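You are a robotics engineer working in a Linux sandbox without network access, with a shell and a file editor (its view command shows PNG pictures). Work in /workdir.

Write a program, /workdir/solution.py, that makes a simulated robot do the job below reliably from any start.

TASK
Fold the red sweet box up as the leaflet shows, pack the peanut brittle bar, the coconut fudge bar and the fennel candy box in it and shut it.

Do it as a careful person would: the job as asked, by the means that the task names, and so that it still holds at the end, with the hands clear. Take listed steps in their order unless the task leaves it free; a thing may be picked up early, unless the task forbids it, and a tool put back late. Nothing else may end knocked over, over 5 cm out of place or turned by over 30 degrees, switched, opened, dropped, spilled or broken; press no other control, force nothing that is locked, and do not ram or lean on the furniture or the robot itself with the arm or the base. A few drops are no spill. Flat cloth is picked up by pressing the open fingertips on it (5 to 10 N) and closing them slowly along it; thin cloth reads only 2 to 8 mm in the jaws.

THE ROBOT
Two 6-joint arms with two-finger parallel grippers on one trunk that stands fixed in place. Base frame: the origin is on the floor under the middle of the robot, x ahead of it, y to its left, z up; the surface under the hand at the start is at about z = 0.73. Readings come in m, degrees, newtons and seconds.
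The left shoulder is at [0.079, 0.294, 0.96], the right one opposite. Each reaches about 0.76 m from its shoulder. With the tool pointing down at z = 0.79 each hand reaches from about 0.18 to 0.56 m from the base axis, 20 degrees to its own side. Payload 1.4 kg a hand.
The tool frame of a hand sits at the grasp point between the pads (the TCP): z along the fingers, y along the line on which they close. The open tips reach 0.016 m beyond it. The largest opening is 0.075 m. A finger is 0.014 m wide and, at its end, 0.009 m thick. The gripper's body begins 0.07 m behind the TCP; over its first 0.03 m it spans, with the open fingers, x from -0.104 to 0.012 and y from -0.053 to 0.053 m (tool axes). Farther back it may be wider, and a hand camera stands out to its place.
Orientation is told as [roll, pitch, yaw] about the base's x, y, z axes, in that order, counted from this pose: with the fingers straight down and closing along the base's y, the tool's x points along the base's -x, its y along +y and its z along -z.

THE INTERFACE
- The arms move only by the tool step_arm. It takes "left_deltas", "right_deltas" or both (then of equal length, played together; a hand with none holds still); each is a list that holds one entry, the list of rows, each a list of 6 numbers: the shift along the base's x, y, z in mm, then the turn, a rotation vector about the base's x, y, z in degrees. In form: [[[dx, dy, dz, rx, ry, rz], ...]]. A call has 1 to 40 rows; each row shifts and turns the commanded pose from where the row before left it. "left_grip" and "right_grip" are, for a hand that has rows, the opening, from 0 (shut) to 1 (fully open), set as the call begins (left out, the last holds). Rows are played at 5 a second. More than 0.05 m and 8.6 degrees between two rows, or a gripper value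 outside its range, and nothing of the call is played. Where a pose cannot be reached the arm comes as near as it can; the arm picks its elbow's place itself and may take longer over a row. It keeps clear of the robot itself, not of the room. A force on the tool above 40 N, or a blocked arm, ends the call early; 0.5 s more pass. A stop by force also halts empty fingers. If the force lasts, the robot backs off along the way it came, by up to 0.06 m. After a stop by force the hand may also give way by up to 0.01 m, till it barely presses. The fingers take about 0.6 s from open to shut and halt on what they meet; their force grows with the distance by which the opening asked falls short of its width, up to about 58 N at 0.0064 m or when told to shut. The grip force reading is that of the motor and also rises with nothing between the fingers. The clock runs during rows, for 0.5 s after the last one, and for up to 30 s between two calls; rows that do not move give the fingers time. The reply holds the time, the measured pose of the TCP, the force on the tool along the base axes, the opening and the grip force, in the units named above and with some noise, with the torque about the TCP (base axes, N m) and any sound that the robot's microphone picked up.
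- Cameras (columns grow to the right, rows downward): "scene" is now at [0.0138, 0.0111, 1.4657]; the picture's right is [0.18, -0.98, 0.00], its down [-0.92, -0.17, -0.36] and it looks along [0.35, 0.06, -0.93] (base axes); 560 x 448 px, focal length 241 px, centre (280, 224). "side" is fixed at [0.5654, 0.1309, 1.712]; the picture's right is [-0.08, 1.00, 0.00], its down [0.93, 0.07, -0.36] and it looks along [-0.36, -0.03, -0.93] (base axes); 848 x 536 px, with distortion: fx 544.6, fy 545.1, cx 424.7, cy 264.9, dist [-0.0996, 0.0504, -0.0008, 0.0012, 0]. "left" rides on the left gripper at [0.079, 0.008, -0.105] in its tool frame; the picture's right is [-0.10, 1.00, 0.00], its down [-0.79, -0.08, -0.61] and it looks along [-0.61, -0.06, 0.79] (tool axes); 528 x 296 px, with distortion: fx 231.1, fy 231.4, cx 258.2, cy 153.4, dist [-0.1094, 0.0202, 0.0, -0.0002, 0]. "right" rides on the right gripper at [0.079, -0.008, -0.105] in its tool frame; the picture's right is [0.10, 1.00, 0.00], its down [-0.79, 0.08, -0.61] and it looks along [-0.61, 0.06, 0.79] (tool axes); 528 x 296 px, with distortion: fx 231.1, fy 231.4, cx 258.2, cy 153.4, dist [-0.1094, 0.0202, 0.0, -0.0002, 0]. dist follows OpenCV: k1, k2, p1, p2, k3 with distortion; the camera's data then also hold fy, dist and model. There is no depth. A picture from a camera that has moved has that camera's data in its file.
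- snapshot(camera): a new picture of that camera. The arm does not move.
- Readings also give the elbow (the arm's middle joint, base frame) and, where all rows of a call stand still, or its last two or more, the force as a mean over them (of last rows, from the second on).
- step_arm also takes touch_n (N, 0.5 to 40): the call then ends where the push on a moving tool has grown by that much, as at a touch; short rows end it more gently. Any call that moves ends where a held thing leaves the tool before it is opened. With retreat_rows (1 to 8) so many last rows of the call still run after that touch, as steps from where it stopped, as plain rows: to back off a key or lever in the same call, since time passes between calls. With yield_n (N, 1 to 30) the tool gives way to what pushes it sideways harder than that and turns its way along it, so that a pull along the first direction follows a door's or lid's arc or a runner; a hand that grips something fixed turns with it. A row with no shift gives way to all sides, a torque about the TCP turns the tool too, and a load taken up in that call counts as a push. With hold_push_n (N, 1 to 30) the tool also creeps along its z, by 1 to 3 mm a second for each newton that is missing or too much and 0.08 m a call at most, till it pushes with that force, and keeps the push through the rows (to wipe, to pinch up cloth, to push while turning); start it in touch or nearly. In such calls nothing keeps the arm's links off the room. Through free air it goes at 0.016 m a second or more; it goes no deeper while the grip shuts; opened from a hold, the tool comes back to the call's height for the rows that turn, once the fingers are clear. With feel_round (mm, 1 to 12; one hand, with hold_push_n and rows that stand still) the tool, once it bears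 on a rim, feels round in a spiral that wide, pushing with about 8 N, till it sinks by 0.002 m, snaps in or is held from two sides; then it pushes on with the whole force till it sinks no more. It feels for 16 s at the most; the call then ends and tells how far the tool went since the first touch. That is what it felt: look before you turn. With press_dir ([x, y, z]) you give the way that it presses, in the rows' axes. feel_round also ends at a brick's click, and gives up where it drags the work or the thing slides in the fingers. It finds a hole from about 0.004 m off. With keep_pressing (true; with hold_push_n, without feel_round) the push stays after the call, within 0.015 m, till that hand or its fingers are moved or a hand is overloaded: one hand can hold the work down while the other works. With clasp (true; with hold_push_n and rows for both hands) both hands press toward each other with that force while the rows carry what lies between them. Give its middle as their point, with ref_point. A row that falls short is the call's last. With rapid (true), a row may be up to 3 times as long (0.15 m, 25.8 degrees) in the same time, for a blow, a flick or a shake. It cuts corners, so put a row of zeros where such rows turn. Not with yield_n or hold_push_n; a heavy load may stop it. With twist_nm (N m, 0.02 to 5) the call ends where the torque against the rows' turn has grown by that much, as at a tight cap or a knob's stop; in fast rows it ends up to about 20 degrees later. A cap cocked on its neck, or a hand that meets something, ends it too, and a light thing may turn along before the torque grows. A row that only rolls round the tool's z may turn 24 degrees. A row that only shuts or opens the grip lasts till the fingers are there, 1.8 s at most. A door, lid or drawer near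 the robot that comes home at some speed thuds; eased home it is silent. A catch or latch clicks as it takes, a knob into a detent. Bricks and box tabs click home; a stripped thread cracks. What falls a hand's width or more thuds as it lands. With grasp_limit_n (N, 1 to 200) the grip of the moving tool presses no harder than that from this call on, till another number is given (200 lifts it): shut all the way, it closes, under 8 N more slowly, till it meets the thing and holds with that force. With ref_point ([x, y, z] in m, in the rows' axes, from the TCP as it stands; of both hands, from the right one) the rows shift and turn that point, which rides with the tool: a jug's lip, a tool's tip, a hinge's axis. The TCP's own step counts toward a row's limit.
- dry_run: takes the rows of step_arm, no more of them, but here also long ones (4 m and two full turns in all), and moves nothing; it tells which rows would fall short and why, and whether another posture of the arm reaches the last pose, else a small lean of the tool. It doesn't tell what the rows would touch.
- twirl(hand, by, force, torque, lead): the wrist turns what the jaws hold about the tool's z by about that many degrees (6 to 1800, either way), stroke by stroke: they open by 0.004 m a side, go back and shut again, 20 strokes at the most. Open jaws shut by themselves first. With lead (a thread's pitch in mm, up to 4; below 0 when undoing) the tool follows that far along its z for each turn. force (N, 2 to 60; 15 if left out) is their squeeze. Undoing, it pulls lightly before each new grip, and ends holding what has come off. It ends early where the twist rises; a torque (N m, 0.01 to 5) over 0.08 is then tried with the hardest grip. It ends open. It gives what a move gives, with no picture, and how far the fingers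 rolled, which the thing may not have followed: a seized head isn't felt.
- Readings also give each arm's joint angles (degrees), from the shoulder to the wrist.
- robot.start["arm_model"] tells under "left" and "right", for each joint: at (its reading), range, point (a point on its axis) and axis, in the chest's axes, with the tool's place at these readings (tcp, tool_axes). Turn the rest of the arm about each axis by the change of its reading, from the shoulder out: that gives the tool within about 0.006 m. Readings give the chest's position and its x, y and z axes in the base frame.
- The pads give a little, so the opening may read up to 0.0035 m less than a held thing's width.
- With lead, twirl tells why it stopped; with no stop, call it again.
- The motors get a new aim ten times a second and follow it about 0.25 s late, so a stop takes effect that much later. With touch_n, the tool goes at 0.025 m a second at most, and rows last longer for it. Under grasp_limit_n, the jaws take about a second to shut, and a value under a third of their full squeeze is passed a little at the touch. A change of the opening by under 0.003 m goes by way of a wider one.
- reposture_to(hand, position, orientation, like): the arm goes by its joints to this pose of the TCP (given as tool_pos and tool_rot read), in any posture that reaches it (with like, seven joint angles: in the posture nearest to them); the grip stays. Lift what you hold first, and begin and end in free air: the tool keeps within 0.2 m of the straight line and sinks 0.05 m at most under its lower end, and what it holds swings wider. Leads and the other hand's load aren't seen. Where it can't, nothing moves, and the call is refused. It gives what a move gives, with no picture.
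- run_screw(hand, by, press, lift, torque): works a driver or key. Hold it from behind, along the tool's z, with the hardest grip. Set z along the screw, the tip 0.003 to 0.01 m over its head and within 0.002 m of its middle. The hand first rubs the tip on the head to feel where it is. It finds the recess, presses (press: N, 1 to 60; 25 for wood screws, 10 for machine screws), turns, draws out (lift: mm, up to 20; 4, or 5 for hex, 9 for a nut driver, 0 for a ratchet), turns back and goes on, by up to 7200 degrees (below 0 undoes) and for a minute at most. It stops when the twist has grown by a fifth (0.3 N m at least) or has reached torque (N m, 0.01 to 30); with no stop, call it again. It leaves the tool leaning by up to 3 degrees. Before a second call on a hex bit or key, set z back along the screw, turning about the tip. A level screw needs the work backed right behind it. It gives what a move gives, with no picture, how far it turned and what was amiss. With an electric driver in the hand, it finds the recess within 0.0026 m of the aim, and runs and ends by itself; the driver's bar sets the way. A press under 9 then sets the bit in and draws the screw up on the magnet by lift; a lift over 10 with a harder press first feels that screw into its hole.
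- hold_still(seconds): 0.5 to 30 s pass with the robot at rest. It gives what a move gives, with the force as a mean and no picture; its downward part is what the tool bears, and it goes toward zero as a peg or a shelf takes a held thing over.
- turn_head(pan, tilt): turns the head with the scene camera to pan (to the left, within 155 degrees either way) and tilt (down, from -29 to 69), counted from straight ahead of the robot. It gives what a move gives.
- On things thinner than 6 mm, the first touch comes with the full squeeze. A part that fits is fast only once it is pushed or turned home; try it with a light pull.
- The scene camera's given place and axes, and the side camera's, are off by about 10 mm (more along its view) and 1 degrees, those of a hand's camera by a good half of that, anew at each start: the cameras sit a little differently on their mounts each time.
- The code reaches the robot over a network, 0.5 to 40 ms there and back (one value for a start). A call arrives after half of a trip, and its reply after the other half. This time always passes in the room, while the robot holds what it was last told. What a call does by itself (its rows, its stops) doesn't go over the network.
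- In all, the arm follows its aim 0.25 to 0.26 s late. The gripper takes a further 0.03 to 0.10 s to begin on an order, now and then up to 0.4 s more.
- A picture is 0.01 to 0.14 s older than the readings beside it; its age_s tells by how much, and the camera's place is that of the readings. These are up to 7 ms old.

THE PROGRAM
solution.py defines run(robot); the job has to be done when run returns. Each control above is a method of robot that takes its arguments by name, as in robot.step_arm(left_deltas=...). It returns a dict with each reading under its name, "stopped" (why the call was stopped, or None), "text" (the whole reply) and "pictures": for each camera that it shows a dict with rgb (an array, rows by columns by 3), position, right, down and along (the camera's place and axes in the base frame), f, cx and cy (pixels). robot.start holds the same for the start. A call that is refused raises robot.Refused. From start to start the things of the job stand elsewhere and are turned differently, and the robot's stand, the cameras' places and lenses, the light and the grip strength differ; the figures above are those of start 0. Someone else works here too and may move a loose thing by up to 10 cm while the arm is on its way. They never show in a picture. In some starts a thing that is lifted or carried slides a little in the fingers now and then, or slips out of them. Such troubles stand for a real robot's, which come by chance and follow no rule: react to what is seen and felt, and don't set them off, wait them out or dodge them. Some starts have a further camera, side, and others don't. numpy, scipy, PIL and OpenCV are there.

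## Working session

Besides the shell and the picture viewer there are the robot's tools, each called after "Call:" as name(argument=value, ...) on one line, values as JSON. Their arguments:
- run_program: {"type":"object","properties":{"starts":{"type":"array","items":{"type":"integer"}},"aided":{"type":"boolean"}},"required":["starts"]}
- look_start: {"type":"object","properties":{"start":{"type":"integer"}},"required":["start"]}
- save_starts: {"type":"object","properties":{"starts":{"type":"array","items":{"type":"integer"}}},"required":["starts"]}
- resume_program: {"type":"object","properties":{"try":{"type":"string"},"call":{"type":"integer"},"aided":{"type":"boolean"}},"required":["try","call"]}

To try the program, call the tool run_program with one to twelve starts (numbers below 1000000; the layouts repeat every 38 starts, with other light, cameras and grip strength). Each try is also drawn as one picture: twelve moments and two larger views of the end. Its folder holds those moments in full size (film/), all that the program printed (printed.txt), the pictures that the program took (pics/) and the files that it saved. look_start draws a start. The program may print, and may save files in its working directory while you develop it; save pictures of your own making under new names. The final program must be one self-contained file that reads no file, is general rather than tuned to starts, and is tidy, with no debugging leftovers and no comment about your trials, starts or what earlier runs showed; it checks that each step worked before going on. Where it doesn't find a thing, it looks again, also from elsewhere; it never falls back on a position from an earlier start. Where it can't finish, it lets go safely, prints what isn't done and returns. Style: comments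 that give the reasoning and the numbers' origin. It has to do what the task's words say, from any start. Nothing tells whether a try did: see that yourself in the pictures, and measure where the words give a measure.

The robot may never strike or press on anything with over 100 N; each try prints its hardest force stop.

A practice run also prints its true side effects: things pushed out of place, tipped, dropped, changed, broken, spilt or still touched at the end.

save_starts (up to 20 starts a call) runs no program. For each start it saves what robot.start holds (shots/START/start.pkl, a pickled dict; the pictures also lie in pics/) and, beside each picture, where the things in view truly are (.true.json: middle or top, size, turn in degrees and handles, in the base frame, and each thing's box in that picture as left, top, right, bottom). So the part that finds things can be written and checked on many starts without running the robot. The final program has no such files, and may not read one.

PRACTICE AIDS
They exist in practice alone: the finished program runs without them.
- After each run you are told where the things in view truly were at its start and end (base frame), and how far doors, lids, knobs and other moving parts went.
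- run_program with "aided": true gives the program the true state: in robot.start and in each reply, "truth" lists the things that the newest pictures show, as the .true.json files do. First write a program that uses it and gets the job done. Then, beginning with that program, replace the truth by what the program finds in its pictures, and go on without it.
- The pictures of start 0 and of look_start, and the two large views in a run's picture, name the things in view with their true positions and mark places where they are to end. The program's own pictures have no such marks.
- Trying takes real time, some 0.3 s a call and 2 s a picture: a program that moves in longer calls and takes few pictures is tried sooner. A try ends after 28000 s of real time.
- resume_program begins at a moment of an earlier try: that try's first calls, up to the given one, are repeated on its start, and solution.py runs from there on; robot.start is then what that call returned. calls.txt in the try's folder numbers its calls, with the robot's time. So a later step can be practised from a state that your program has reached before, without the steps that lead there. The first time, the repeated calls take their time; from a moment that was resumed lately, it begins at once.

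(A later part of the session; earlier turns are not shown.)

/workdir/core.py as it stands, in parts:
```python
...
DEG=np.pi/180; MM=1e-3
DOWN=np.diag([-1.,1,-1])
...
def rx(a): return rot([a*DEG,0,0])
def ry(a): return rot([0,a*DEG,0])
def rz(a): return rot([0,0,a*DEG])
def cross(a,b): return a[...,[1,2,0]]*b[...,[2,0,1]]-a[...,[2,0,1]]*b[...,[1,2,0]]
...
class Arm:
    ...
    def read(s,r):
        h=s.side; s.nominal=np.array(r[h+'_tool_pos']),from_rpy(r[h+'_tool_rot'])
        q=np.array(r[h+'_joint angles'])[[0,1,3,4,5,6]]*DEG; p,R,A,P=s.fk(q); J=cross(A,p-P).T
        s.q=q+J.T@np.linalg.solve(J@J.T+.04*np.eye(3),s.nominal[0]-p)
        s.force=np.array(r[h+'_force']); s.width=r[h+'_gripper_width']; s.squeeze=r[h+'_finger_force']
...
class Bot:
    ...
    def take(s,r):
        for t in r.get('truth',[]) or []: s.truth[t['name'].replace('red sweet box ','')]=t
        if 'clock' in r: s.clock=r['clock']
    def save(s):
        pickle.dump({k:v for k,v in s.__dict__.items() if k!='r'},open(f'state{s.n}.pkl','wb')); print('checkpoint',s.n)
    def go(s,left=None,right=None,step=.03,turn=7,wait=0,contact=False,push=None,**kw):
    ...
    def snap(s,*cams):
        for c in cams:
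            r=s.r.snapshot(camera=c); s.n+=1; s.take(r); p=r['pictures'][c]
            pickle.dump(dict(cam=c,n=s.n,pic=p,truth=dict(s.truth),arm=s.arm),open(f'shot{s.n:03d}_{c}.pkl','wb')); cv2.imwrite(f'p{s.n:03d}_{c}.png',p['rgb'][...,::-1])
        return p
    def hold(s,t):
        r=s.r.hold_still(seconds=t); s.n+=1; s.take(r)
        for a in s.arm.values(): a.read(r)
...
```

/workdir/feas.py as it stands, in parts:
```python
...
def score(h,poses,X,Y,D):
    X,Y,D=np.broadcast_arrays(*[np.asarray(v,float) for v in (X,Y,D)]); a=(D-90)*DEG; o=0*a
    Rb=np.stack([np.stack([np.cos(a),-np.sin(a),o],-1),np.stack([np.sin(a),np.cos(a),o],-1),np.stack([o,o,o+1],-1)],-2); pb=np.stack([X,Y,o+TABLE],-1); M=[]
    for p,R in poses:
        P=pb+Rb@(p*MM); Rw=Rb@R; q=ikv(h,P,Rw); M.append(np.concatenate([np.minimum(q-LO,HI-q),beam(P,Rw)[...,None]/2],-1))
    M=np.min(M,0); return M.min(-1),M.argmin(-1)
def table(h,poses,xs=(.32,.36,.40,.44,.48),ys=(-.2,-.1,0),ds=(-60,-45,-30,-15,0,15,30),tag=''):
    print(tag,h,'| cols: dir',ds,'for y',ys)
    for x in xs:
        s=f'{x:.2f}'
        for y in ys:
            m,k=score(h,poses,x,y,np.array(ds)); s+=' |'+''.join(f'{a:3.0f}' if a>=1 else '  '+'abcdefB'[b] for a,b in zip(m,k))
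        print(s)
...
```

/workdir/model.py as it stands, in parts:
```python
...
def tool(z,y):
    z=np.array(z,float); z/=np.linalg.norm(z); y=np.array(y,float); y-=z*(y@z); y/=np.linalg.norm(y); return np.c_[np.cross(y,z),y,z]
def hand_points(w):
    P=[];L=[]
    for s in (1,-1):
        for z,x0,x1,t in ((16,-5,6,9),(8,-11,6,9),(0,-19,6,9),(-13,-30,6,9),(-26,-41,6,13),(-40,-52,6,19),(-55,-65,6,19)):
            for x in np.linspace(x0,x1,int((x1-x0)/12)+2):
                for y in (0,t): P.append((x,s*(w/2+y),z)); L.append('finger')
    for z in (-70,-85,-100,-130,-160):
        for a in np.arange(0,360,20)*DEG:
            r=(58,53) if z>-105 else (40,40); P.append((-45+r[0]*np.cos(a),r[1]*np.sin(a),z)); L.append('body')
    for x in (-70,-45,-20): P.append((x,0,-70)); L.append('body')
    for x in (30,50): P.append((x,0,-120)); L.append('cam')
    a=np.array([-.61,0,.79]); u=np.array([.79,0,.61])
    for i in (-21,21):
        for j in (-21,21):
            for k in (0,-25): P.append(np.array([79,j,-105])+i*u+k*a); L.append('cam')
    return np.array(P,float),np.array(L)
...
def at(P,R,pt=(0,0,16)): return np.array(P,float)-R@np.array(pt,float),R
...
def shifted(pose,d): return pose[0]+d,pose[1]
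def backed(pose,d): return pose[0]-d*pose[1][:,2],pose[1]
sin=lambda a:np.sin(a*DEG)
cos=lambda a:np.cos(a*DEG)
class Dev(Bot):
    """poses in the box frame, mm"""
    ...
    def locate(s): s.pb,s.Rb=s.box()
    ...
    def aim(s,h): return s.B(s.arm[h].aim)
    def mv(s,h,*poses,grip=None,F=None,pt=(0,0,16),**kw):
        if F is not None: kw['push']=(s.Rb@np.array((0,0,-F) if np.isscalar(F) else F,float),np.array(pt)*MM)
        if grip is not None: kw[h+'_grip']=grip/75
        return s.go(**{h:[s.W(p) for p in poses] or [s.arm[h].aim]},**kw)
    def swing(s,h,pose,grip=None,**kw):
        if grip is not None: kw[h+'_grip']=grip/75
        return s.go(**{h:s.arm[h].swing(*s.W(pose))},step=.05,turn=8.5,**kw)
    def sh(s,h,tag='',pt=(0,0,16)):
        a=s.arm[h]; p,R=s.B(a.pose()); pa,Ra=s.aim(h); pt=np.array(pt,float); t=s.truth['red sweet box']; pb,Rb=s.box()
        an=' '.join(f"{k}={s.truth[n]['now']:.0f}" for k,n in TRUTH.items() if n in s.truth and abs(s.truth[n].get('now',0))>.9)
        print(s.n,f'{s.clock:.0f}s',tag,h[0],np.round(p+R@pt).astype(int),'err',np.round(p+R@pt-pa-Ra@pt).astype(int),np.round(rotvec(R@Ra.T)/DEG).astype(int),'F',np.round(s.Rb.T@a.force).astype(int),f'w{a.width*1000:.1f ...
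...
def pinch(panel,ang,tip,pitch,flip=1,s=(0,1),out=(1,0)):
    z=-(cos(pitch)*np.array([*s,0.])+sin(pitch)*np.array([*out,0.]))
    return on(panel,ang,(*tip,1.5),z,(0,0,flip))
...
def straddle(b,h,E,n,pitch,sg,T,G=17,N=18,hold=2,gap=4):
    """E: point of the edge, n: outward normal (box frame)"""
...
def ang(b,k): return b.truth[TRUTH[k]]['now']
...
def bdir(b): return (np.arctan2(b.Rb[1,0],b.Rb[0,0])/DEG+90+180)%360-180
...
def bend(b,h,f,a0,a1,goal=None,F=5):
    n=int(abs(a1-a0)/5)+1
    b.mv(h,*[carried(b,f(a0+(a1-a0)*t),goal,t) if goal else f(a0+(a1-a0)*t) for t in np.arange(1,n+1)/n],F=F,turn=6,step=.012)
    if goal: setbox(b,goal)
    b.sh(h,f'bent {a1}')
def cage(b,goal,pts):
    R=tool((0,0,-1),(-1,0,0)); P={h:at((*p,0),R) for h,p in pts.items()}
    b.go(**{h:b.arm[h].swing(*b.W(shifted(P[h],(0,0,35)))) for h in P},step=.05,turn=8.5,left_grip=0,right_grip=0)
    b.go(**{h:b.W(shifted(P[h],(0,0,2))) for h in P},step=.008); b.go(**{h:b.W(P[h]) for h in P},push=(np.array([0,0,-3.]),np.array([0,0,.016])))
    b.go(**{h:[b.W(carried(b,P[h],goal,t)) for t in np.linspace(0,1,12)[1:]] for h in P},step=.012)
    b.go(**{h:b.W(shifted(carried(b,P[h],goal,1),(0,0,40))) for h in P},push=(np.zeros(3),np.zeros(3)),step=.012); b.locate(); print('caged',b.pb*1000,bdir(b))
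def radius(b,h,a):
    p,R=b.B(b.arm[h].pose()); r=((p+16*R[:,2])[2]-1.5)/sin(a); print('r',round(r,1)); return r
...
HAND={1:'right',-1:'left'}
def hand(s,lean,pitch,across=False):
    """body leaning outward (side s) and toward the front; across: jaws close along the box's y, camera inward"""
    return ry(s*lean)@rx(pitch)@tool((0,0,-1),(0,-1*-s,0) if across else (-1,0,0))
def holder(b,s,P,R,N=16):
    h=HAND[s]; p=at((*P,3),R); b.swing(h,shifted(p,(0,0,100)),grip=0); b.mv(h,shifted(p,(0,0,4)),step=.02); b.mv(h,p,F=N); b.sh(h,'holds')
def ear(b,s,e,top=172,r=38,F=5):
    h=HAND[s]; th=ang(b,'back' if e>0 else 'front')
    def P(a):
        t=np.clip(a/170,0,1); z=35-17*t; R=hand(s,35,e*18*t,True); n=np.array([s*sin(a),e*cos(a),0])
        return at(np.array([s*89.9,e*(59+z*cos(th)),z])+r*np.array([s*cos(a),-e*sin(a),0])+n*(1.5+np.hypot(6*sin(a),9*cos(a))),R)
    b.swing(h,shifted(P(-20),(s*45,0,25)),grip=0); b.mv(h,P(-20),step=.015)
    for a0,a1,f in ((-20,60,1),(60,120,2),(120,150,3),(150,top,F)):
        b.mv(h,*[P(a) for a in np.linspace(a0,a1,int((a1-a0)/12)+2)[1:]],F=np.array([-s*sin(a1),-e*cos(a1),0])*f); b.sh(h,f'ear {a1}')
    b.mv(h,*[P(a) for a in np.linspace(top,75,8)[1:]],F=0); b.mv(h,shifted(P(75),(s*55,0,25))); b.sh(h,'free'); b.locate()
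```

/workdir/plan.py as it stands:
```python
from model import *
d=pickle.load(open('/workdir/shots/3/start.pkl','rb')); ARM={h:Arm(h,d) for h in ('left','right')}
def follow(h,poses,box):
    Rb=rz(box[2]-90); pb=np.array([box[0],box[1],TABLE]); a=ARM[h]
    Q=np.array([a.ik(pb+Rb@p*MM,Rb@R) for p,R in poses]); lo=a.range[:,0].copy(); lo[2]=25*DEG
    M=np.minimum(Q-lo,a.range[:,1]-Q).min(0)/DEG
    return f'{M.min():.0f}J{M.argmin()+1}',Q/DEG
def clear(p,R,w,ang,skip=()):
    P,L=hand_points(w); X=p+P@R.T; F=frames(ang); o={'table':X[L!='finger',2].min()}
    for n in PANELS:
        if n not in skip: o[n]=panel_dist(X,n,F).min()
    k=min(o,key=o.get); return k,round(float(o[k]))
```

```bash
cd /workdir && python3 - <<'E'
import re
s=open('model.py').read()
old=s[s.index("    for z in (-70,-85,-100,-130,-160):"):s.index("    for x in (30,50)")]
new='''    for z in (-70,-85,-100):
        for x in np.linspace(-104,12,7):
            for y in np.linspace(-53,53,7):
                if z==-70 or abs(y)>52 or x in (-104,12): P.append((x,y,z)); L.append('body')
    for z in (-130,-160,-190):
        for a in np.arange(0,360,30)*DEG: P.append((-45+40*np.cos(a),40*np.sin(a),z)); L.append('body')
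'''
s=s.replace(old,new)
s=s.replace('''def hand(s,lean,pitch,across=False):
    """body leaning outward (side s) and toward the front; across: jaws close along the box's y, camera inward"""
    return ry(s*lean)@rx(pitch)@tool((0,0,-1),(0,-1*-s,0) if across else (-1,0,0))''','''def hand(s,lean,pitch,yaw=0):
    """body leaning outward (side s) and toward the front; yaw 0: camera to the front, 90: camera outward"""
    return ry(s*lean)@rx(pitch)@rz(s*yaw)@tool((0,0,-1),(-1,0,0))''')
open('model.py','w').write(s)
E
cat > t22.py <<'E'
from feas import *
print(hand(1,0,0,0)[:,0],hand(1,0,0,90)[:,0],hand(1,0,20,0)[:,2],hand(1,20,0,0)[:,2])
def P(s,e,a,lean,pit,yaw,th=82,r=38):
    t=np.clip(a/170,0,1); z=35-17*t; R=hand(s,lean,pit[0]+(pit[1]-pit[0])*t,yaw); n=np.array([s*sin(a),e*cos(a),0])
    return at(np.array([s*89.9,e*(59+z*cos(th)),z])+r*np.array([s*cos(a),-e*sin(a),0])+n*(1.5+np.hypot(6*sin(a),9*cos(a))),R)
A=(-15,30,60,90,120,150,172)
for e,lean,pit,yaw in ((1,35,(10,28),90),(1,35,(20,28),70),(1,40,(10,30),50),(-1,35,(0,-5),90),(-1,30,(0,0),60)):
    print('ear',e,lean,pit,yaw,[clear(*P(1,e,a,lean,pit,yaw),0,{'front':83,'back':80,('bearR' if e>0 else 'fearR'):a},skip=('bearR' if e>0 else 'fearR','base')) for a in A])
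    for s in (1,-1): table(HAND[s],[P(s,e,a,lean,pit,yaw) for a in A],xs=(.34,.38,.42,.46),ys=(-.12,-.06,0),ds=(-30,-15,0,15))
E
python3 t22.py | tail -n +3
```

```text
 right | cols: dir (-30, -15, 0, 15) for y (-0.12, -0.06, 0)
0.34 |  7 13 22 18 |  8 17 25 29 |  8 22 31 39
0.38 | 15 22 31 18 | 20 26 34 28 | 27 32 40 37
0.42 | 24 32 33 18 | 29 36 43 27 | 35 41 49 36
0.46 | 34 42 33 18 | 38 45 42 26 | 44 51 50 30
 left | cols: dir (-30, -15, 0, 15) for y (-0.12, -0.06, 0)
0.34 | 38 55 39 22 | 32 48 39 22 | 24 39 31 22
0.38 | 13 51 58 42 | 30 46 48 41 | 22 37 40 32
0.42 |  c 32 60 59 |  c 43 57 49 | 14 36 49 41
0.46 |  c  c 45 67 |  c 21 54 58 |  c 30 50 51
ear 1 35 (20, 28) 70 [('wingR', -1), ('wingR', 5), ('wingR', 8), ('fearR', 14), ('fearR', 8), ('front', 13), ('lid', 4)]
 right | cols: dir (-30, -15, 0, 15) for y (-0.12, -0.06, 0)
0.34 |  B 13 22 33 |  B 16 25 35 |  B 21 30 40
0.38 | 14 22 32 44 | 18 25 34 45 | 18 31 39 50
0.42 | 23 32 42 44 | 27 34 44 53 | 33 40 49 56
0.46 | 33 42 53 44 | 36 44 55 49 | 42 49 59 47
 left | cols: dir (-30, -15, 0, 15) for y (-0.12, -0.06, 0)
0.34 | 53 57 42 21 | 54 48 38 21 | 50 40 30 21
0.38 | 36 62 56 41 | 48 57 46 38 | 48 50 39 31
0.42 |  7 47 65 57 | 27 57 56 47 | 37 56 49 40
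0.46 |  c 28 56 66 |  c 40 65 56 |  5 47 59 49
ear 1 40 (10, 30) 50 [('wingR', 0), ('wingR', 0), ('wingR', -1), ('wingR', 1), ('wingR', 2), ('wingR', 2), ('wingR', -1)]
 right | cols: dir (-30, -15, 0, 15) for y (-0.12, -0.06, 0)
0.34 |  B 14 25 36 |  B 17 27 38 |  B 17 31 42
0.38 | 14 24 34 39 | 15 26 36 46 | 15 31 41 48
0.42 | 24 34 45 29 | 26 36 46 37 | 31 40 51 36
0.46 | 33 44 46  c | 36 45 49  5 | 40 50 51  2
 left | cols: dir (-30, -15, 0, 15) for y (-0.12, -0.06, 0)
0.34 | 20 53 40 17 | 35 50 39 17 | 37 42 31 17
0.38 |  c 41 57 36 |  1 50 48 36 | 18 48 41 31
0.42 |  c 17 56 55 |  c 30 55 47 |  c 36 51 40
0.46 |  c  c 39 65 |  c  c 47 56 |  c  2 51 50
ear -1 35 (0, -5) 90 [('front', 27), ('outerR', 25), ('outerR', 22), ('outerR', 19), ('outerR', 19), ('front', 16), ('front', 4)]
 right | cols: dir (-30, -15, 0, 15) for y (-0.12, -0.06, 0)
0.34 |  B  B 17  3 |  B  B 17 18 |  B  B 17 32
0.38 |  B 18 23  4 |  B 18 31 17 |  B 19 33 30
0.42 | 12 27 24  4 | 12 27 37 16 | 12 31 43 27
0.46 | 25 36 24  5 | 28 37 36 16 | 32 40 47 26
 left | cols: dir (-30, -15, 0, 15) for y (-0.12, -0.06, 0)
0.34 | 32 37 17  B | 23 37 17  B | 12 32 17  B
0.38 | 29 50 37 19 | 20 41 37 19 | 10 30 33 19
0.42 | 23 47 55 39 | 17 38 47 39 |  8 27 43 31
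0.46 |  c 34 54 57 | 12 35 56 47 |  7 26 47 40
ear -1 30 (0, 0) 60 [('front', 25), ('outerR', 24), ('wingR', 17), ('wingR', 7), ('lid', 7), ('front', 13), ('front', 2)]
 right | cols: dir (-30, -15, 0, 15) for y (-0.12, -0.06, 0)
0.34 |  B  B 13 38 |  B  B 13 42 |  B  B 13 44
0.38 |  B  3 33 38 |  B  3 33 50 |  B  3 33 54
0.42 |  B 23 48 39 |  B 23 47 44 |  B 23 50 48
0.46 | 20 43 50 32 | 20 43 55 37 | 20 43 58 40
 left | cols: dir (-30, -15, 0, 15) for y (-0.12, -0.06, 0)
0.34 | 45 47 13  B | 46 47 13  B | 44 44 13  B
0.38 | 36 55 33  3 | 38 56 33  3 | 37 54 33  3
0.42 | 18 46 53 23 | 28 49 53 23 | 29 48 50 23
0.46 |  c 27 49 43 |  5 40 59 43 | 17 40 58 43
```

```bash
cd /workdir && cat > t22.py <<'E'
from feas import *
import itertools
def P(s,e,a,R,z,th=82,r=40):
    n=np.array([s*sin(a),e*cos(a),0])
    return at(np.array([s*89.9,e*(59+z*cos(th)),z])+r*np.array([s*cos(a),-e*sin(a),0])+n*(1.5+np.hypot(6*sin(a),9*cos(a))),R)
for a,z in ((-15,35),(30,35),(70,30),(110,25),(140,20),(172,20)):
    out=[]
    for l,p,y in itertools.product(range(20,70,10),range(-10,50,10),range(30,151,20)):
        R=hand(1,l,p,y); q=P(1,1,a,R,z); m=score('right',[q],.41,-.09,np.array([-10,5]))[0].min(); m2=score('left',[P(-1,1,a,hand(-1,l,p,y),z)],.41,-.09,np.array([-10,5]))[0].min()
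        if min(m,m2)<8: continue
        c=min((clear(*q,0,{'front':83,'back':b,'bearR':a},skip=('bearR','base')) for b in (80,88)),key=lambda c:c[1]); out.append((c[1],c[0],l,p,y,int(min(m,m2))))
    print(a,sorted(out,reverse=True)[:7])
E
time python3 t22.py | tail -n 6
```

```text
-15 [(29, 'wingR', 60, 0, 30, 9), (25, 'innerR', 60, 10, 30, 27), (17, 'wingR', 60, 30, 130, 18), (14, 'wingR', 50, 0, 30, 9), (14, 'table', 60, 0, 50, 13), (13, 'innerR', 60, 20, 30, 27), (12, 'wingR', 50, 30, 130, 12)]
30 [(24, 'outerR', 40, 40, 90, 21), (24, 'outerR', 40, 30, 110, 25), (23, 'outerR', 60, 10, 30, 27), (23, 'outerR', 60, 0, 30, 17), (23, 'outerR', 50, 30, 110, 23), (22, 'wingR', 30, 40, 90, 24), (21, 'wingR', 20, 40, 90, 28)]
70 [(20, 'outerR', 40, 20, 110, 22), (19, 'wingR', 30, 20, 110, 22), (19, 'outerR', 50, 20, 110, 22), (16, 'wingR', 30, 40, 30, 24), (16, 'table', 50, 30, 30, 28), (15, 'wingR', 50, 10, 110, 9), (15, 'table', 40, 40, 30, 21)]
110 [(18, 'outerR', 20, 20, 90, 42), (17, 'outerR', 20, 20, 110, 28), (14, 'fearR', 30, 20, 110, 27), (14, 'fearR', 30, 20, 90, 37), (12, 'wingR', 30, 40, 30, 25), (12, 'fearR', 40, 20, 110, 28), (11, 'fearR', 40, 20, 90, 32)]
140 [(12, 'wingR', 40, 20, 90, 35), (12, 'wingR', 30, 20, 90, 40), (12, 'wingR', 20, 20, 90, 46), (11, 'wingR', 30, 20, 110, 30), (11, 'wingR', 20, 20, 110, 30), (11, 'fearR', 40, 20, 110, 31), (9, 'fearR', 50, 20, 110, 28)]
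172 [(5, 'back', 30, 30, 90, 38), (5, 'back', 20, 30, 90, 44), (4, 'back', 40, 30, 90, 33), (3, 'back', 50, 30, 110, 27), (3, 'back', 40, 30, 110, 31), (3, 'back', 30, 30, 110, 35), (3, 'back', 20, 30, 110, 35)]
real	0m23.934s
user	0m23.676s
sys	0m0.117s
```

```bash
cd /workdir && python3 - <<'E'
s=open('model.py').read()
s=s[:s.index("def ear(b,s,e")]
s+='''EARKEYS={1:[(-20,58,5,25,35),(30,55,10,30,35),(70,42,27,55,32),(110,30,25,88,25),(140,30,25,90,20),(175,30,30,90,20)],
        -1:[(-20,35,0,90,35),(70,35,0,90,32),(140,35,-8,90,20),(175,35,-15,90,20)]}
def earpose(s,e,a,th,r=40):
    K=np.array(EARKEYS[e],float); l,p,y,z=[np.interp(a,K[:,0],K[:,i]) for i in range(1,5)]; n=np.array([s*sin(a),e*cos(a),0])
    return at(np.array([s*89.9,e*(59+z*cos(th)),z])+r*np.array([s*cos(a),-e*sin(a),0])+n*(1.5+np.hypot(6*sin(a),9*cos(a))),hand(s,l,p,y))
def ear(b,s,e,top=172,F=5,hold=0):
    h=HAND[s]; th=ang(b,'back' if e>0 else 'front'); P=lambda a:earpose(s,e,a,th)
    b.swing(h,shifted(P(-20),(s*40,0,30)),grip=0); b.mv(h,P(-20),step=.015); b.sh(h,'at')
    for a0,a1,f in ((-20,60,1),(60,120,2),(120,150,3),(150,top,F)):
        b.mv(h,*[P(a) for a in np.linspace(a0,a1,int((a1-a0)/12)+2)[1:]],F=np.array([-s*sin(a1),-e*cos(a1),0])*f); b.sh(h,f'ear {a1}')
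    if hold: b.hold(hold)
    b.mv(h,*[P(a) for a in np.linspace(top,110,6)[1:]],F=0); q=shifted(P(110),(s*25,0,0)); b.mv(h,q,shifted(q,(s*45,0,25))); b.sh(h,'free'); b.locate()
'''
open('model.py','w').write(s)
E
cat > t22.py <<'E'
from feas import *
A=(-20,0,30,50,70,90,110,140,160,172)
for e in (1,-1):
    n='bearR' if e>0 else 'fearR'
    print([clear(*earpose(1,e,a,82),0,{'front':83,'back':82,'fearR':90,n:a},skip=(n,'base')) for a in A])
    for s in (1,-1): table(HAND[s],[earpose(s,e,a,82) for a in A],xs=(.38,.41,.44),ys=(-.12,-.06,0),ds=(-15,0,15))
for s in (1,-1):
    R=hand(s,30,0,90); p=at((s*55,-5,3),R); print(clear(*p,0,{'front':83,'back':82},skip=('base',)),clear(*p,0,{'front':83,'back':82,'fearR':90,'fearL':90,'bearR':90,'bearL':90},skip=('base',))); table(HAND[s],[p],xs=(.38,.41,.44),ys=(-.12,-.06,0),ds=(-15,0,15))
E
time python3 t22.py | tail -n +3
```

```text
0.38 | 19 30  d | 20 30 17 | 24 31 29
0.41 | 26 30  c | 27 30  c | 31 31  c
0.44 | 30 24  c | 32 30  c | 36 31  c
 left | cols: dir (-15, 0, 15) for y (-0.12, -0.06, 0)
0.38 | 26 38 34 | 30 34 31 | 29 31 24
0.41 |  c 37 46 |  c 34 38 |  c 31 31
0.44 |  c 36 46 |  c 33 41 |  c 31 36
[('front', 29), ('outerR', 28), ('outerR', 27), ('outerR', 26), ('outerR', 26), ('outerR', 22), ('outerR', 19), ('front', 22), ('front', 12), ('front', 5)]
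 right | cols: dir (-15, 0, 15) for y (-0.12, -0.06, 0)
0.38 | 17 23  3 | 17 30 17 | 18 32 30
0.41 | 24 23  4 | 24 38 16 | 28 39 28
0.44 | 31 24  4 | 31 37 15 | 35 47 27
 left | cols: dir (-15, 0, 15) for y (-0.12, -0.06, 0)
0.38 | 40 35 18 | 41 35 18 | 30 32 18
0.41 | 33 50 33 | 35 44 33 | 28 39 28
0.44 | 21 46 47 | 27 50 42 | 27 47 35
('fearR', 11) ('fearR', 0)
 right | cols: dir (-15, 0, 15) for y (-0.12, -0.06, 0)
0.38 | 41 43 25 | 45 54 35 | 52 60 45
0.41 | 49 42 24 | 53 52 34 | 59 61 42
0.44 | 57 40 23 | 61 50 32 | 67 59 40
('fearL', 11) ('fearL', 0)
 left | cols: dir (-15, 0, 15) for y (-0.12, -0.06, 0)
0.38 | 57 67 65 | 53 65 62 | 45 60 52
0.41 | 47 60 69 | 50 64 69 | 42 61 59
0.44 | 35 51 61 | 48 63 70 | 40 59 67
real	0m1.548s
user	0m1.510s
sys	0m0.146s
```

```bash
cd /workdir && cat > solution.py <<'E'
import sys; sys.path.insert(0,'/workdir')
from model import *
@guard
def run(robot):
    b=Dev(robot,'/workdir/runs/038_start3/state75.pkl'); b.take(robot.start); b.locate(); b.sh('right','start')
    if ang(b,'front')<70 or ang(b,'back')<70: return
    holder(b,-1,(-55,-5),hand(-1,30,0,90)); b.locate()
    b.mv('right',shifted(b.aim('right'),(40,-40,30)))
    ear(b,1,-1); ear(b,1,1); b.save(); b.snap('side')
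E
```

```text
(no output)
```

Call:
resume_program(try="runs/038_start3", call=75, aided=true)

```text
start 3: the program ran to its end; ended at 177 s after 0 calls; force stops 2, the hardest at 46 N; side effects: sweet box left side is still touched; picture: runs/039_start3/film.png
truly, at the start (base frame, m): red sweet box middle [0.414, -0.085, 0.731], turned -94.0 degrees; peanut brittle bar middle [0.222, 0.152, 0.738], turned 72.0 degrees; red sweet box inside top [0.418, -0.085, 0.733], turned -94.0 degrees; coconut fudge bar middle [0.377, 0.342, 0.738], turned -89.0 degrees; fennel candy box middle [0.375, 0.215, 0.739], turned -135.0 degrees; red sweet box front wall middle [0.323, -0.079, 0.731], turned to 0.0 degrees (shut 90.0, open 0.0); red sweet box right front ear middle [0.316, -0.195, 0.731], turned to -0.0 degrees (shut 90.0, open 0.0); red sweet box left front ear middle [0.332, 0.037, 0.731], turned to -0.0 degrees (shut 90.0, open 0.0); red sweet box right outer wall middle [0.405, -0.211, 0.731], turned to -0.0 degrees (shut 90.0, open 0.0); red sweet box left outer wall middle [0.422, 0.041, 0.731], turned to -0.0 degrees (shut 90.0, open 0.0); red sweet box right wall top middle [0.403, -0.246, 0.731], turned to 0.0 degrees (shut 90.0, open 0.0); red sweet box back wall middle [0.505, -0.091, 0.731], turned to -0.0 degrees (shut 90.0, open 0.0); red sweet box left wall top middle [0.425, 0.077, 0.731], turned to 0.0 degrees (shut 90.0, open 0.0); red sweet box right inner wall middle [0.4, -0.282, 0.731], turned to 0.0 degrees (shut 90.0, open 0.0); red sweet box right back ear middle [0.496, -0.207, 0.731], turned to 0.0 degrees (shut 90.0, open 0.0); red sweet box left back ear middle [0.512, 0.025, 0.731], turned to 0.0 degrees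 (shut 90.0, open 0.0)
truly, at the end (base frame, m): red sweet box middle [0.419, -0.115, 0.731], turned -118.0 degrees; peanut brittle bar middle [0.222, 0.152, 0.738], turned 72.0 degrees; red sweet box inside top [0.423, -0.117, 0.733], turned -118.0 degrees; coconut fudge bar middle [0.377, 0.342, 0.738], turned -89.0 degrees; fennel candy box middle [0.375, 0.215, 0.739], turned -135.0 degrees; red sweet box left front ear middle [0.395, 0.03, 0.732], turned to 0.9 degrees (shut 90.0, open 0.0); red sweet box left wall top middle [0.496, 0.027, 0.732], turned to 0.1 degrees (shut 90.0, open 0.0); red sweet box left outer wall middle [0.479, -0.004, 0.731], turned to -0.0 degrees (shut 90.0, open 0.0); red sweet box left inner wall middle [0.513, 0.058, 0.732], turned to 0.1 degrees (shut 90.0, open 0.0); red sweet box right back ear middle [0.443, -0.26, 0.732], turned to 0.1 degrees (shut 90.0, open 0.0); red sweet box right outer wall middle [0.359, -0.226, 0.732], turned to 0.1 degrees (shut 90.0, open 0.0); red sweet box back wall middle [0.5, -0.159, 0.732], turned to 0.0 degrees (shut 90.0, open 0.0); red sweet box right wall top middle [0.342, -0.257, 0.732], turned to 0.3 degrees (shut 90.0, open 0.0); red sweet box right lid wing middle [0.528, -0.295, 0.732], turned to 0.2 degrees (shut 90.0, open 0.0); red sweet box front wall middle [0.339, -0.072, 0.732], turned to 0.2 degrees (shut 90.0, open 0.0); red sweet box left back ear middle [0.554, -0.056, 0.732], turned to 0.6 degrees (shut 90.0, open 0.0)
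truly, parts that move: red sweet box front wall turns from 90 (shut) to 0 (open) degrees: 0 at the start, -0.2 to 0.4 on the way, 0.2 at the end; red sweet box right front ear turns from 90 (shut) to 0 (open) degrees: -0 at the start, -0 to 0.3 on the way, 0.3 at the end; red sweet box left front ear turns from 90 (shut) to 0 (open) degrees: -0 at the start, -0 to 1.2 on the way, 0.9 at the end; red sweet box right outer wall turns from 90 (shut) to 0 (open) degrees: -0 at the start, -0 to 1.5 on the way, 0.1 at the end; red sweet box left outer wall turns from 90 (shut) to 0 (open) degrees: -0 at the start, -3.1 to 0.1 on the way, -0 at the end; red sweet box right wall top turns from 90 (shut) to 0 (open) degrees: 0 at the start, -0.1 to 0.4 on the way, 0.3 at the end; red sweet box back wall turns from 90 (shut) to 0 (open) degrees: -0 at the start, -0.4 to -0 on the way, 0 at the end; red sweet box left wall top turns from 90 (shut) to 0 (open) degrees: 0 at the start, -3.9 to 0.1 on the way, 0.1 at the end
75 177s start r [132 126  86] err [2 0 2] [0 0 0] F [-1 -1 -2] w23.8/0 fearR=-1 | box [0 0 1] 0.0 0
```

```bash
cd /workdir
cat >> model.py <<'E'
def scoop2(b,h,f,psi,th,edge,sgn,r0,r1,w=50):
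    nrm=np.array([0,sgn*sin(psi),-cos(psi)]); off=max(w/2,edge*sin(psi-th)+7) if psi>th+5 else w/2
    p0=shifted(f(psi,r0),nrm*(off-w/2))
    b.swing(h,backed(p0,45),grip=w); b.mv(h,p0,step=.012); b.sh(h,'in')
    b.mv(h,f(psi,r0),f(psi,r1),grip=18,grasp_limit_n=200,step=.004); b.mv(h,grip=0,wait=2); b.sh(h,'shut')
def letgo(b,s,up=60):
    h=HAND[s]; b.mv(h,backed(b.aim(h),10),F=0); b.mv(h,shifted(b.aim(h),(0,0,up)))
def walls(b):
    h='right'; holder(b,-1,(-200,0),hand(-1,35,0,90),12); b.locate()
    for k in range(3):
        if ang(b,'back')>18: break
        straddle(b,h,(117,59+61*cos(ang(b,'back'))),(0,1),-10,-1,50)
    b.mv(h,shifted(b.aim(h),(0,-30,40)))
    for k in range(3):
        if ang(b,'front')>18: break
        straddle(b,h,(40,-59-65*cos(ang(b,'front'))),(0,-1),-15,1,48)
    F=lambda a,r:pinch('front',{'front':a},(-25,-59-r),22,-1,(0,-1)); f=lambda a:F(a,r)
    scoop2(b,h,F,45,ang(b,'front'),67,-1,44,38); r=38; bend(b,h,f,45,90); r=radius(b,h,90); bend(b,h,f,90,146); b.hold(12); b.sh(h); bend(b,h,f,146,86,F=0)
    b.mv(h,grip=24,wait=1); b.mv(h,backed(f(86),50)); b.sh(h,'free'); b.locate(); b.save()
    b.mv(h,shifted(b.aim(h),(130,0,20))); E=lambda a,r:pinch('bearR',{'back':a},(124,59+r),26,-1); e=lambda a:E(a,r)
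    scoop2(b,h,E,45,ang(b,'back'),58,1,42,35); r=35; bend(b,h,e,45,90); r=radius(b,h,90); letgo(b,-1)
    b.go(left=b.arm['left'].swing(np.array([.3,.25,.9]),DOWN),step=.05,turn=8.5)
    bend(b,h,e,90,145,(.42,-.11,-3)); b.hold(12); b.sh(h); bend(b,h,e,145,85,F=0)
    b.mv(h,grip=24,wait=1); b.mv(h,backed(e(85),50)); b.sh(h,'free'); b.locate(); b.save()
E
cat > t22.py <<'E'
from feas import *
E=lambda a,r:pinch('bearR',{'back':a},(124,59+r),26,-1)
table('right',[E(a,35) for a in (90,120,145)],xs=(.38,.41,.44),ys=(-.15,-.11),ds=(-30,-15,-5,5))
table('right',[E(a,35) for a in (85,)],xs=(.38,.41,.44),ys=(-.15,-.11),ds=(-30,-15,-5,5))
table('left',[at((-200,0,3),hand(-1,35,0,90))],xs=(.38,.41,.44),ys=(-.15,-.11),ds=(-40,-30,-15,-5,5))
print([clear(*E(a,35),3,{'front':85,'back':a},skip=('bearR',)) for a in (45,90,120,145)])
E
python3 t22.py | tail -n +3
```

```text
0.41 |  d  d 20 35 |  d  d 12 30
0.44 |  d  9 26 29 |  d  3 19 33
 right | cols: dir (-30, -15, -5, 5) for y (-0.15, -0.11)
0.38 | 17 31 39 32 |  8 24 32 36
0.41 | 15 29 38 27 |  7 23 32 31
0.44 | 13 28 33 19 |  6 22 31 24
 left | cols: dir (-40, -30, -15, -5, 5) for y (-0.15, -0.11)
0.38 |  c 23 41 55 52 |  c 17 35 49 48
0.41 |  c  c 39 53 60 |  c 13 34 47 56
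0.44 |  c  c 38 51 59 |  c  c 32 45 57
[('wingR', 11), ('wingR', 11), ('wingR', 11), ('table', -4)]
```

```bash
cd /workdir && cat > t22.py <<'E'
from feas import *
def strad(E,n,pitch,sg,T):
    n=np.array([*n,0.]); up=np.array([0,0,1.]); ax=np.cross(n,up); R=tool(-up,sg*n)@ry(pitch); lean=lambda t:rot(ax*t*DEG)@R; P=np.array([*E,0.])+n*4
    return [at(P+30*up,lean(-6),(0,sg*37.5,16)),at(P,lean(-6),(0,sg*37.5,16))]+[at(P-70*n,lean(t),(0,-sg*40,16)) for t in (0,T/2,T)]
kw=dict(xs=(.35,.38,.41,.44),ys=(-.17,-.12,-.07),ds=(-45,-35,-25,-15,-5))
table('right',strad((117,120),(0,1),-10,-1,50),tag='back straddle',**kw)
table('right',strad((40,-124),(0,-1),-15,1,48),tag='front straddle',**kw)
F=lambda a,r:pinch('front',{'front':a},(-25,-59-r),22,-1,(0,-1))
table('right',[backed(F(45,44),45)]+[F(a,38) for a in (45,90,120,146)],tag='front fold',**kw)
E=lambda a,r:pinch('bearR',{'back':a},(127,59+r),23,-1)
table('right',[backed(E(45,42),45)]+[E(a,38) for a in (45,70,90)],tag='ear fold to 90',**kw)
table('right',[E(a,38) for a in (90,120,143)],tag='ear fold to 143',**kw)
table('left',[at((-200,-35,3),hand(-1,30,10,60))],tag='holder',**kw)
print([clear(*at((-200,-35,3),hand(-1,30,10,60)),0,{'front':85,'back':a},skip=('innerL',)) for a in (45,90,120,145)])
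E
python3 t22.py | tail -n +3
```

```text
0.38 | 15 16 16 18 21 | 15 23 21 21 23 | 15 25 28 27 28
0.41 | 24 22 23 25 28 | 30 28 27 28 30 | 30 36 34 33 32
0.44 | 31 29 30 32 25 | 38 34 34 33 25 | 41 42 40 33 24
front straddle right | cols: dir (-45, -35, -25, -15, -5) for y (-0.17, -0.12, -0.07)
0.35 |  B  B  1  9 11 |  B  B  1  9 11 |  B  B  1  9 11
0.38 |  6 10 16 16 10 |  6 10 16 18 10 |  6 10 16 20 10
0.41 | 21 25 18 10  3 | 21 25 22 12  3 | 21 25 25 13  2
0.44 | 35 22 12  3  d | 36 27 15  4  d | 36 32 17  4  d
front fold right | cols: dir (-45, -35, -25, -15, -5) for y (-0.17, -0.12, -0.07)
0.35 |  B  B  B  B  B |  B  B  B  B  B |  B  B  B  B  B
0.38 |  B  B  B  B  B |  B  B  B  B  B |  B  B  B  B  c
0.41 |  3  B  B  d  c |  3  B  B  c  c |  3  B  B  c  c
0.44 | 16  d  c  c  c | 18  2  c  c  c | 18  6  c  c  c
ear fold to 90 right | cols: dir (-45, -35, -25, -15, -5) for y (-0.17, -0.12, -0.07)
0.35 |  5  5  d  d  c |  f  5  d  d  c |  f  f  4  d  c
0.38 |  4  d  d  c  c |  f  3  d  c  c |  f  f  1  d  c
0.41 |  f  d  c  c  c |  f  2  d  c  c |  f  f  d  c  c
0.44 |  f  d  c  c  c |  f  d  c  c  c |  f  f  d  c  c
ear fold to 143 right | cols: dir (-45, -35, -25, -15, -5) for y (-0.17, -0.12, -0.07)
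0.35 |  b  b  d  B 11 |  f  d  d  d  2 |  f  B  d  d  d
0.38 |  d  d  d  2 20 |  B  d  d  d 10 |  f  B  d  d  3
0.41 |  d  d  d  9 26 |  f  d  d  d 18 |  f  f  d  d 12
0.44 |  d  d  d 16 32 |  f  d  d  9 24 |  f  f  d  7 19
holder left | cols: dir (-45, -35, -25, -15, -5) for y (-0.17, -0.12, -0.07)
0.35 | 28 51 60 61 46 | 34 51 58 55 42 | 34 44 56 51 38
0.38 |  c 42 59 63 56 | 21 45 58 61 49 | 26 43 54 59 45
0.41 |  c 26 54 62 63 |  c 36 55 60 57 |  4 36 53 59 53
0.44 |  c  c 41 62 66 |  c 17 48 60 64 |  c 25 47 59 61
[('topL', 26), ('topL', 26), ('wingL', 15), ('topL', 26)]
```

```bash
cd /workdir && cat > t22.py <<'E'
from feas import *
kw=dict(xs=(.34,.38,.42),ys=(-.15,-.08,0),ds=(-45,-30,-15,0,15))
for pit in (45,55):
  for fl in (1,):
    E=lambda a,r:pinch('bearR',{'back':a},(127,59+r),pit,fl)
    table('right',[backed(E(45,42),45)]+[E(a,38) for a in (45,70,90,120,145)],tag=f'ear fold {pit} {fl}',**kw)
    print([clear(*E(a,38),3,{'front':85,'back':a},skip=('bearR','wingR')) for a in (45,90,120,145)])
for pit in (30,45):
    F=lambda a,r:pinch('front',{'front':a},(50,-59-r),pit,-1,(0,-1))
    G=lambda a,r:pinch('front',{'front':a},(50,-59-r),pit,1,(0,-1))
    for f in (F,G):
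        table('right',[backed(f(45,44),45)]+[f(a,38) for a in (45,90,120,146)],tag=f'front fold {pit} camx {f(90,38)[1][0,0]:.1f}',**kw)
        print([clear(*f(a,38),3,{'front':a,'back':22},skip=('front','fearR')) for a in (45,90,120,145)])
E
python3 t22.py | tail -n +2
```

```text
0.34 |  b  b  d  c  c |  B  d  d  c  c |  B  B  d  c  c
0.38 |  d  d  c  c  c |  B  d  d  c  c |  B  B  d  c  c
0.42 |  d  d  c  c  c |  B  d  c  c  c |  B  d  c  c  c
[('table', 20), ('lid', 31), ('outerR', 22), ('fearR', 3)]
ear fold 55 1 right | cols: dir (-45, -30, -15, 0, 15) for y (-0.15, -0.08, 0)
0.34 |  b  b  d  c  c |  d  d  d  c  c |  B  d  d  c  c
0.38 |  b  d  c  c  c |  d  d  d  c  c |  B  d  d  c  c
0.42 |  d  d  c  c  c |  d  d  c  c  c |  B  d  d  c  c
[('table', 1), ('table', 22), ('table', 9), ('table', -4)]
front fold 30 camx 0.9 right | cols: dir (-45, -30, -15, 0, 15) for y (-0.15, -0.08, 0)
0.34 |  B  B  B  d  B |  B  B  B  B  B |  B  B  B  B  c
0.38 |  B  B  B  B  c |  B  B  B  B  c |  B  B  B  c  c
0.42 |  B  B  B  c  c |  B  B  B  c  c |  B  B  B  c  c
[('base', 34), ('base', 34), ('base', 24), ('base', 10)]
front fold 30 camx -0.9 right | cols: dir (-45, -30, -15, 0, 15) for y (-0.15, -0.08, 0)
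0.34 |  f  f  b  B  B |  f  f  B  b  B |  f  f  B  B  B
0.38 |  f  B  b  B  d |  f  f  d  B  d |  f  f  B  B  c
0.42 |  f  B  d  d  c |  f  f  B  d  c |  f  f  B  d  c
[('table', 7), ('base', 34), ('base', 24), ('table', -7)]
front fold 45 camx 0.7 right | cols: dir (-45, -30, -15, 0, 15) for y (-0.15, -0.08, 0)
0.34 |  B  B  b  d  f |  B  B  B  b  B |  B  B  B  B  B
0.38 |  B  B  b  B  f |  B  B  B  d  c |  B  B  B  B  c
0.42 |  B  B  d  d  c |  B  B  B  d  c |  B  B  B  c  c
[('table', 20), ('base', 32), ('base', 22), ('outerR', 7)]
front fold 45 camx -0.7 right | cols: dir (-45, -30, -15, 0, 15) for y (-0.15, -0.08, 0)
0.34 |  f  b  d  B  B |  f  f  b  B  B |  f  f  d  d  B
0.38 |  f  b  d  B  d |  f  d  d  B  d |  f  f  B  d  d
0.42 |  B  d  B  d  c |  f  B  d  d  c |  f  f  f  d  c
[('table', -18), ('innerR', 24), ('table', -3), ('table', -27)]
```

```bash
cd /workdir && cat > t22.py <<'E'
from feas import *
kw=dict(xs=(.33,.36,.39,.42),ys=(-.18,-.14,-.10),ds=(-50,-43,-36,-29,-22))
for pit,psi in ((23,45),(23,52),(30,45)):
    E=lambda a,r:pinch('bearR',{'back':a},(127,59+r),pit,-1)
    table('right',[backed(E(psi,42),35),E(psi,38)],tag=f'ear scoop {pit} {psi}',**kw)
E=lambda a,r:pinch('bearR',{'back':a},(127,59+r),23,-1)
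for t in np.linspace(0,1,11):
    a=45+98*t; print(int(a),[ '%.0f%s'%(m,'abcdefB'[k]) for m,k in zip(*score('right',[E(a,38)],.38+.04*t,-.15+.03*t,np.array([-40,-30,-20,-10,0,10])))])
E
python3 t22.py | tail -n +2
```

```text
0.33 | 19 17 10  3  d | 14 18 16  9  d |  6 11 15 14  6
0.36 | 17 14  6  d  d | 11 15 12  4  d |  3  8 13  9  d
0.39 | 14 10  1  d  d |  8 13  8  d  d |  f  6 12  4  d
0.42 | 12  6  d  d  c |  5 11  2  d  c |  f  5  9  d  d
ear scoop 23 52 right | cols: dir (-50, -43, -36, -29, -22) for y (-0.18, -0.14, -0.1)
0.33 | 15 22 18 12  5 | 12 16 20 17 10 |  2  8 13 17 15
0.36 | 15 19 15  8  d |  8 13 17 13  5 |  f  5 11 16 10
0.39 | 12 17 11  3  d |  5 10 15  9  d |  f  3  9 14  4
0.42 |  9 14  7  d  d |  2  8 13  3  d |  f  1  8  9  d
ear scoop 30 45 right | cols: dir (-50, -43, -36, -29, -22) for y (-0.18, -0.14, -0.1)
0.33 | 14 19 12  5  d | 14 20 19 11  3 |  7 12 16 17  9
0.36 | 19 17  9  d  d | 12 17 16  7  d |  3  9 14 13  4
0.39 | 16 14  5  d  d |  9 14 12  2  d |  f  7 12  8  d
0.42 | 12 11  d  d  c |  5 11  7  d  d |  f  4 11  3  d
45 ['17f', '9d', '-4d', '-83c', '-101c', '-118c']
54 ['13f', '20f', '11d', '-3d', '-86c', '-103c']
64 ['10f', '18f', '25f', '14d', '1d', '-87c']
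74 ['6f', '16f', '24f', '29d', '19d', '6d']
84 ['2f', '13f', '23f', '31f', '35d', '24d']
94 ['-2f', '11f', '21f', '31f', '40f', '40d']
103 ['-5f', '9f', '20f', '31f', '40f', '49f']
113 ['-8f', '7f', '19f', '30f', '40f', '49f']
123 ['-10f', '6f', '18f', '29f', '39f', '49f']
133 ['-10f', '5f', '13c', '23c', '34c', '46c']
143 ['-17d', '-18d', '-5d', '12d', '28d', '41c']
```

```bash
cd /workdir && python3 - <<'E'
s=open('model.py').read()
s=s[:s.index("def walls(b):")]
s+='''def park(b,s): b.go(**{HAND[s]:b.arm[HAND[s]].swing(np.array([.3,-.3*s,.9]),DOWN)},step=.05,turn=8.5)
def backwall(b,goal=(.42,-.12,-2)):
    h='right'
    for k in range(3):
        if ang(b,'front')>18: break
        straddle(b,h,(-30,-59-65*cos(ang(b,'front'))),(0,-1),-15,1,48)
    for k in range(3):
        if ang(b,'back')>18: break
        straddle(b,h,(117,59+61*cos(ang(b,'back'))),(0,1),-10,-1,50)
    holder(b,-1,(-70,-25),hand(-1,25,0,70),12); b.locate()
    E=lambda a,r:pinch('bearR',{'back':a},(127,59+r),23,-1); e=lambda a:E(a,r)
    scoop2(b,h,E,45,ang(b,'back'),57,1,42,37); r=37; bend(b,h,e,45,80); r=radius(b,h,80); letgo(b,-1,50); park(b,-1)
    bend(b,h,e,80,143,goal); b.hold(12); b.sh(h); bend(b,h,e,143,85,F=0)
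    b.mv(h,grip=24,wait=1); b.mv(h,backed(e(85),50)); b.sh(h,'free'); b.locate()
def frontpose(s,a,X=55):
    pit=np.interp(a,(20,60,100,150),(15,15,5,0)); R=hand(s,22,pit,90); r=np.interp(a,(20,60,90),(65,65,45)); u=np.array([0,-cos(a),sin(a)]); n=np.array([0,-sin(a),-cos(a)])
    drop=np.interp(a,(20,60,90),(18,16,0)); P=np.array([s*X,-59,1.5])+r*u+R[:,2]*drop/cos(22)
    return at(P+np.array([0,-1,0])*np.interp(a,(20,90,150),(9,10.5,9))+(0,0,np.interp(a,(90,150),(0,2))),R)
def frontwall(b,s,top=146):
    h=HAND[s]; a=ang(b,'front'); P=lambda a:frontpose(s,a); p=shifted(P(a),(0,-12,0))
    b.swing(h,shifted(p,(0,0,70)),grip=0); b.mv(h,p,step=.015); b.sh(h,'at')
    for a0,a1,f in ((a,60,3),(60,100,2),(100,top,3)):
        b.mv(h,*[P(a) for a in np.linspace(a0,a1,int((a1-a0)/8)+2)],F=np.array([0,sin(a1),min(0,cos(a1))])*f); b.sh(h,f'front {a1}')
    b.hold(10); b.sh(h); b.mv(h,*[P(a) for a in np.linspace(top,75,8)[1:]],F=0); b.mv(h,shifted(P(75),(0,-10,60))); b.sh(h,'free'); b.locate()
'''
open('model.py','w').write(s)
E
cat > t22.py <<'E'
from feas import *
A=(20,40,60,80,100,120,146)
print([tuple(np.round(frontpose(1,a)[0]+16*frontpose(1,a)[1][:,2])) for a in A])
print([clear(*frontpose(1,a),0,{'front':a,'back':83},skip=()) for a in A])
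table('right',[frontpose(1,a) for a in A],xs=(.38,.41,.44),ys=(-.12,-.06,0),ds=(-15,0,15))
R=hand(-1,30,0,90); p=at((-55,10,3),R); print([clear(*p,0,{'front':a,'back':83},skip=('base',)) for a in A])
E
python3 t22.py | tail -n +3
cat > solution.py <<'E'
import sys; sys.path.insert(0,'/workdir')
from model import *
@guard
def run(robot):
    b=Dev(robot,'/workdir/runs/038_start3/state6.pkl'); b.take(robot.start); b.locate(); print(b.pb,bdir(b))
    cage(b,(.375,-.145,-44),{'left':(-157,-70),'right':(157,70)}); b.sh('left'); b.sh('right'); b.save()
    b.mv('left',shifted(b.aim('left'),(-40,0,50)))
    backwall(b); b.save()
    holder(b,-1,(-55,10),hand(-1,30,0,90)); b.locate()
    b.mv('right',shifted(b.aim('right'),(40,-40,30)))
    frontwall(b,1); b.save()
    ear(b,1,-1); ear(b,1,1); b.save(); b.snap('side')
E
```

```text
 right | cols: dir (-15, 0, 15) for y (-0.12, -0.06, 0)
0.38 |  B  B  9 |  B  B  9 |  B  B  9
0.41 |  5 12 21 |  5 12 24 |  5 12 24
0.44 | 20 23 27 | 20 27 32 | 20 27 39
[('wingL', 4), ('wingL', 4), ('wingL', 4), ('wingL', 4), ('wingL', 4), ('wingL', 4), ('front', 1)]
```

```bash
cd /workdir && sed -i 's/holder(b,-1,(-55,10),hand(-1,30,0,90))/holder(b,-1,(-55,20),hand(-1,30,12,90))/' solution.py
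```

```text
(no output)
```

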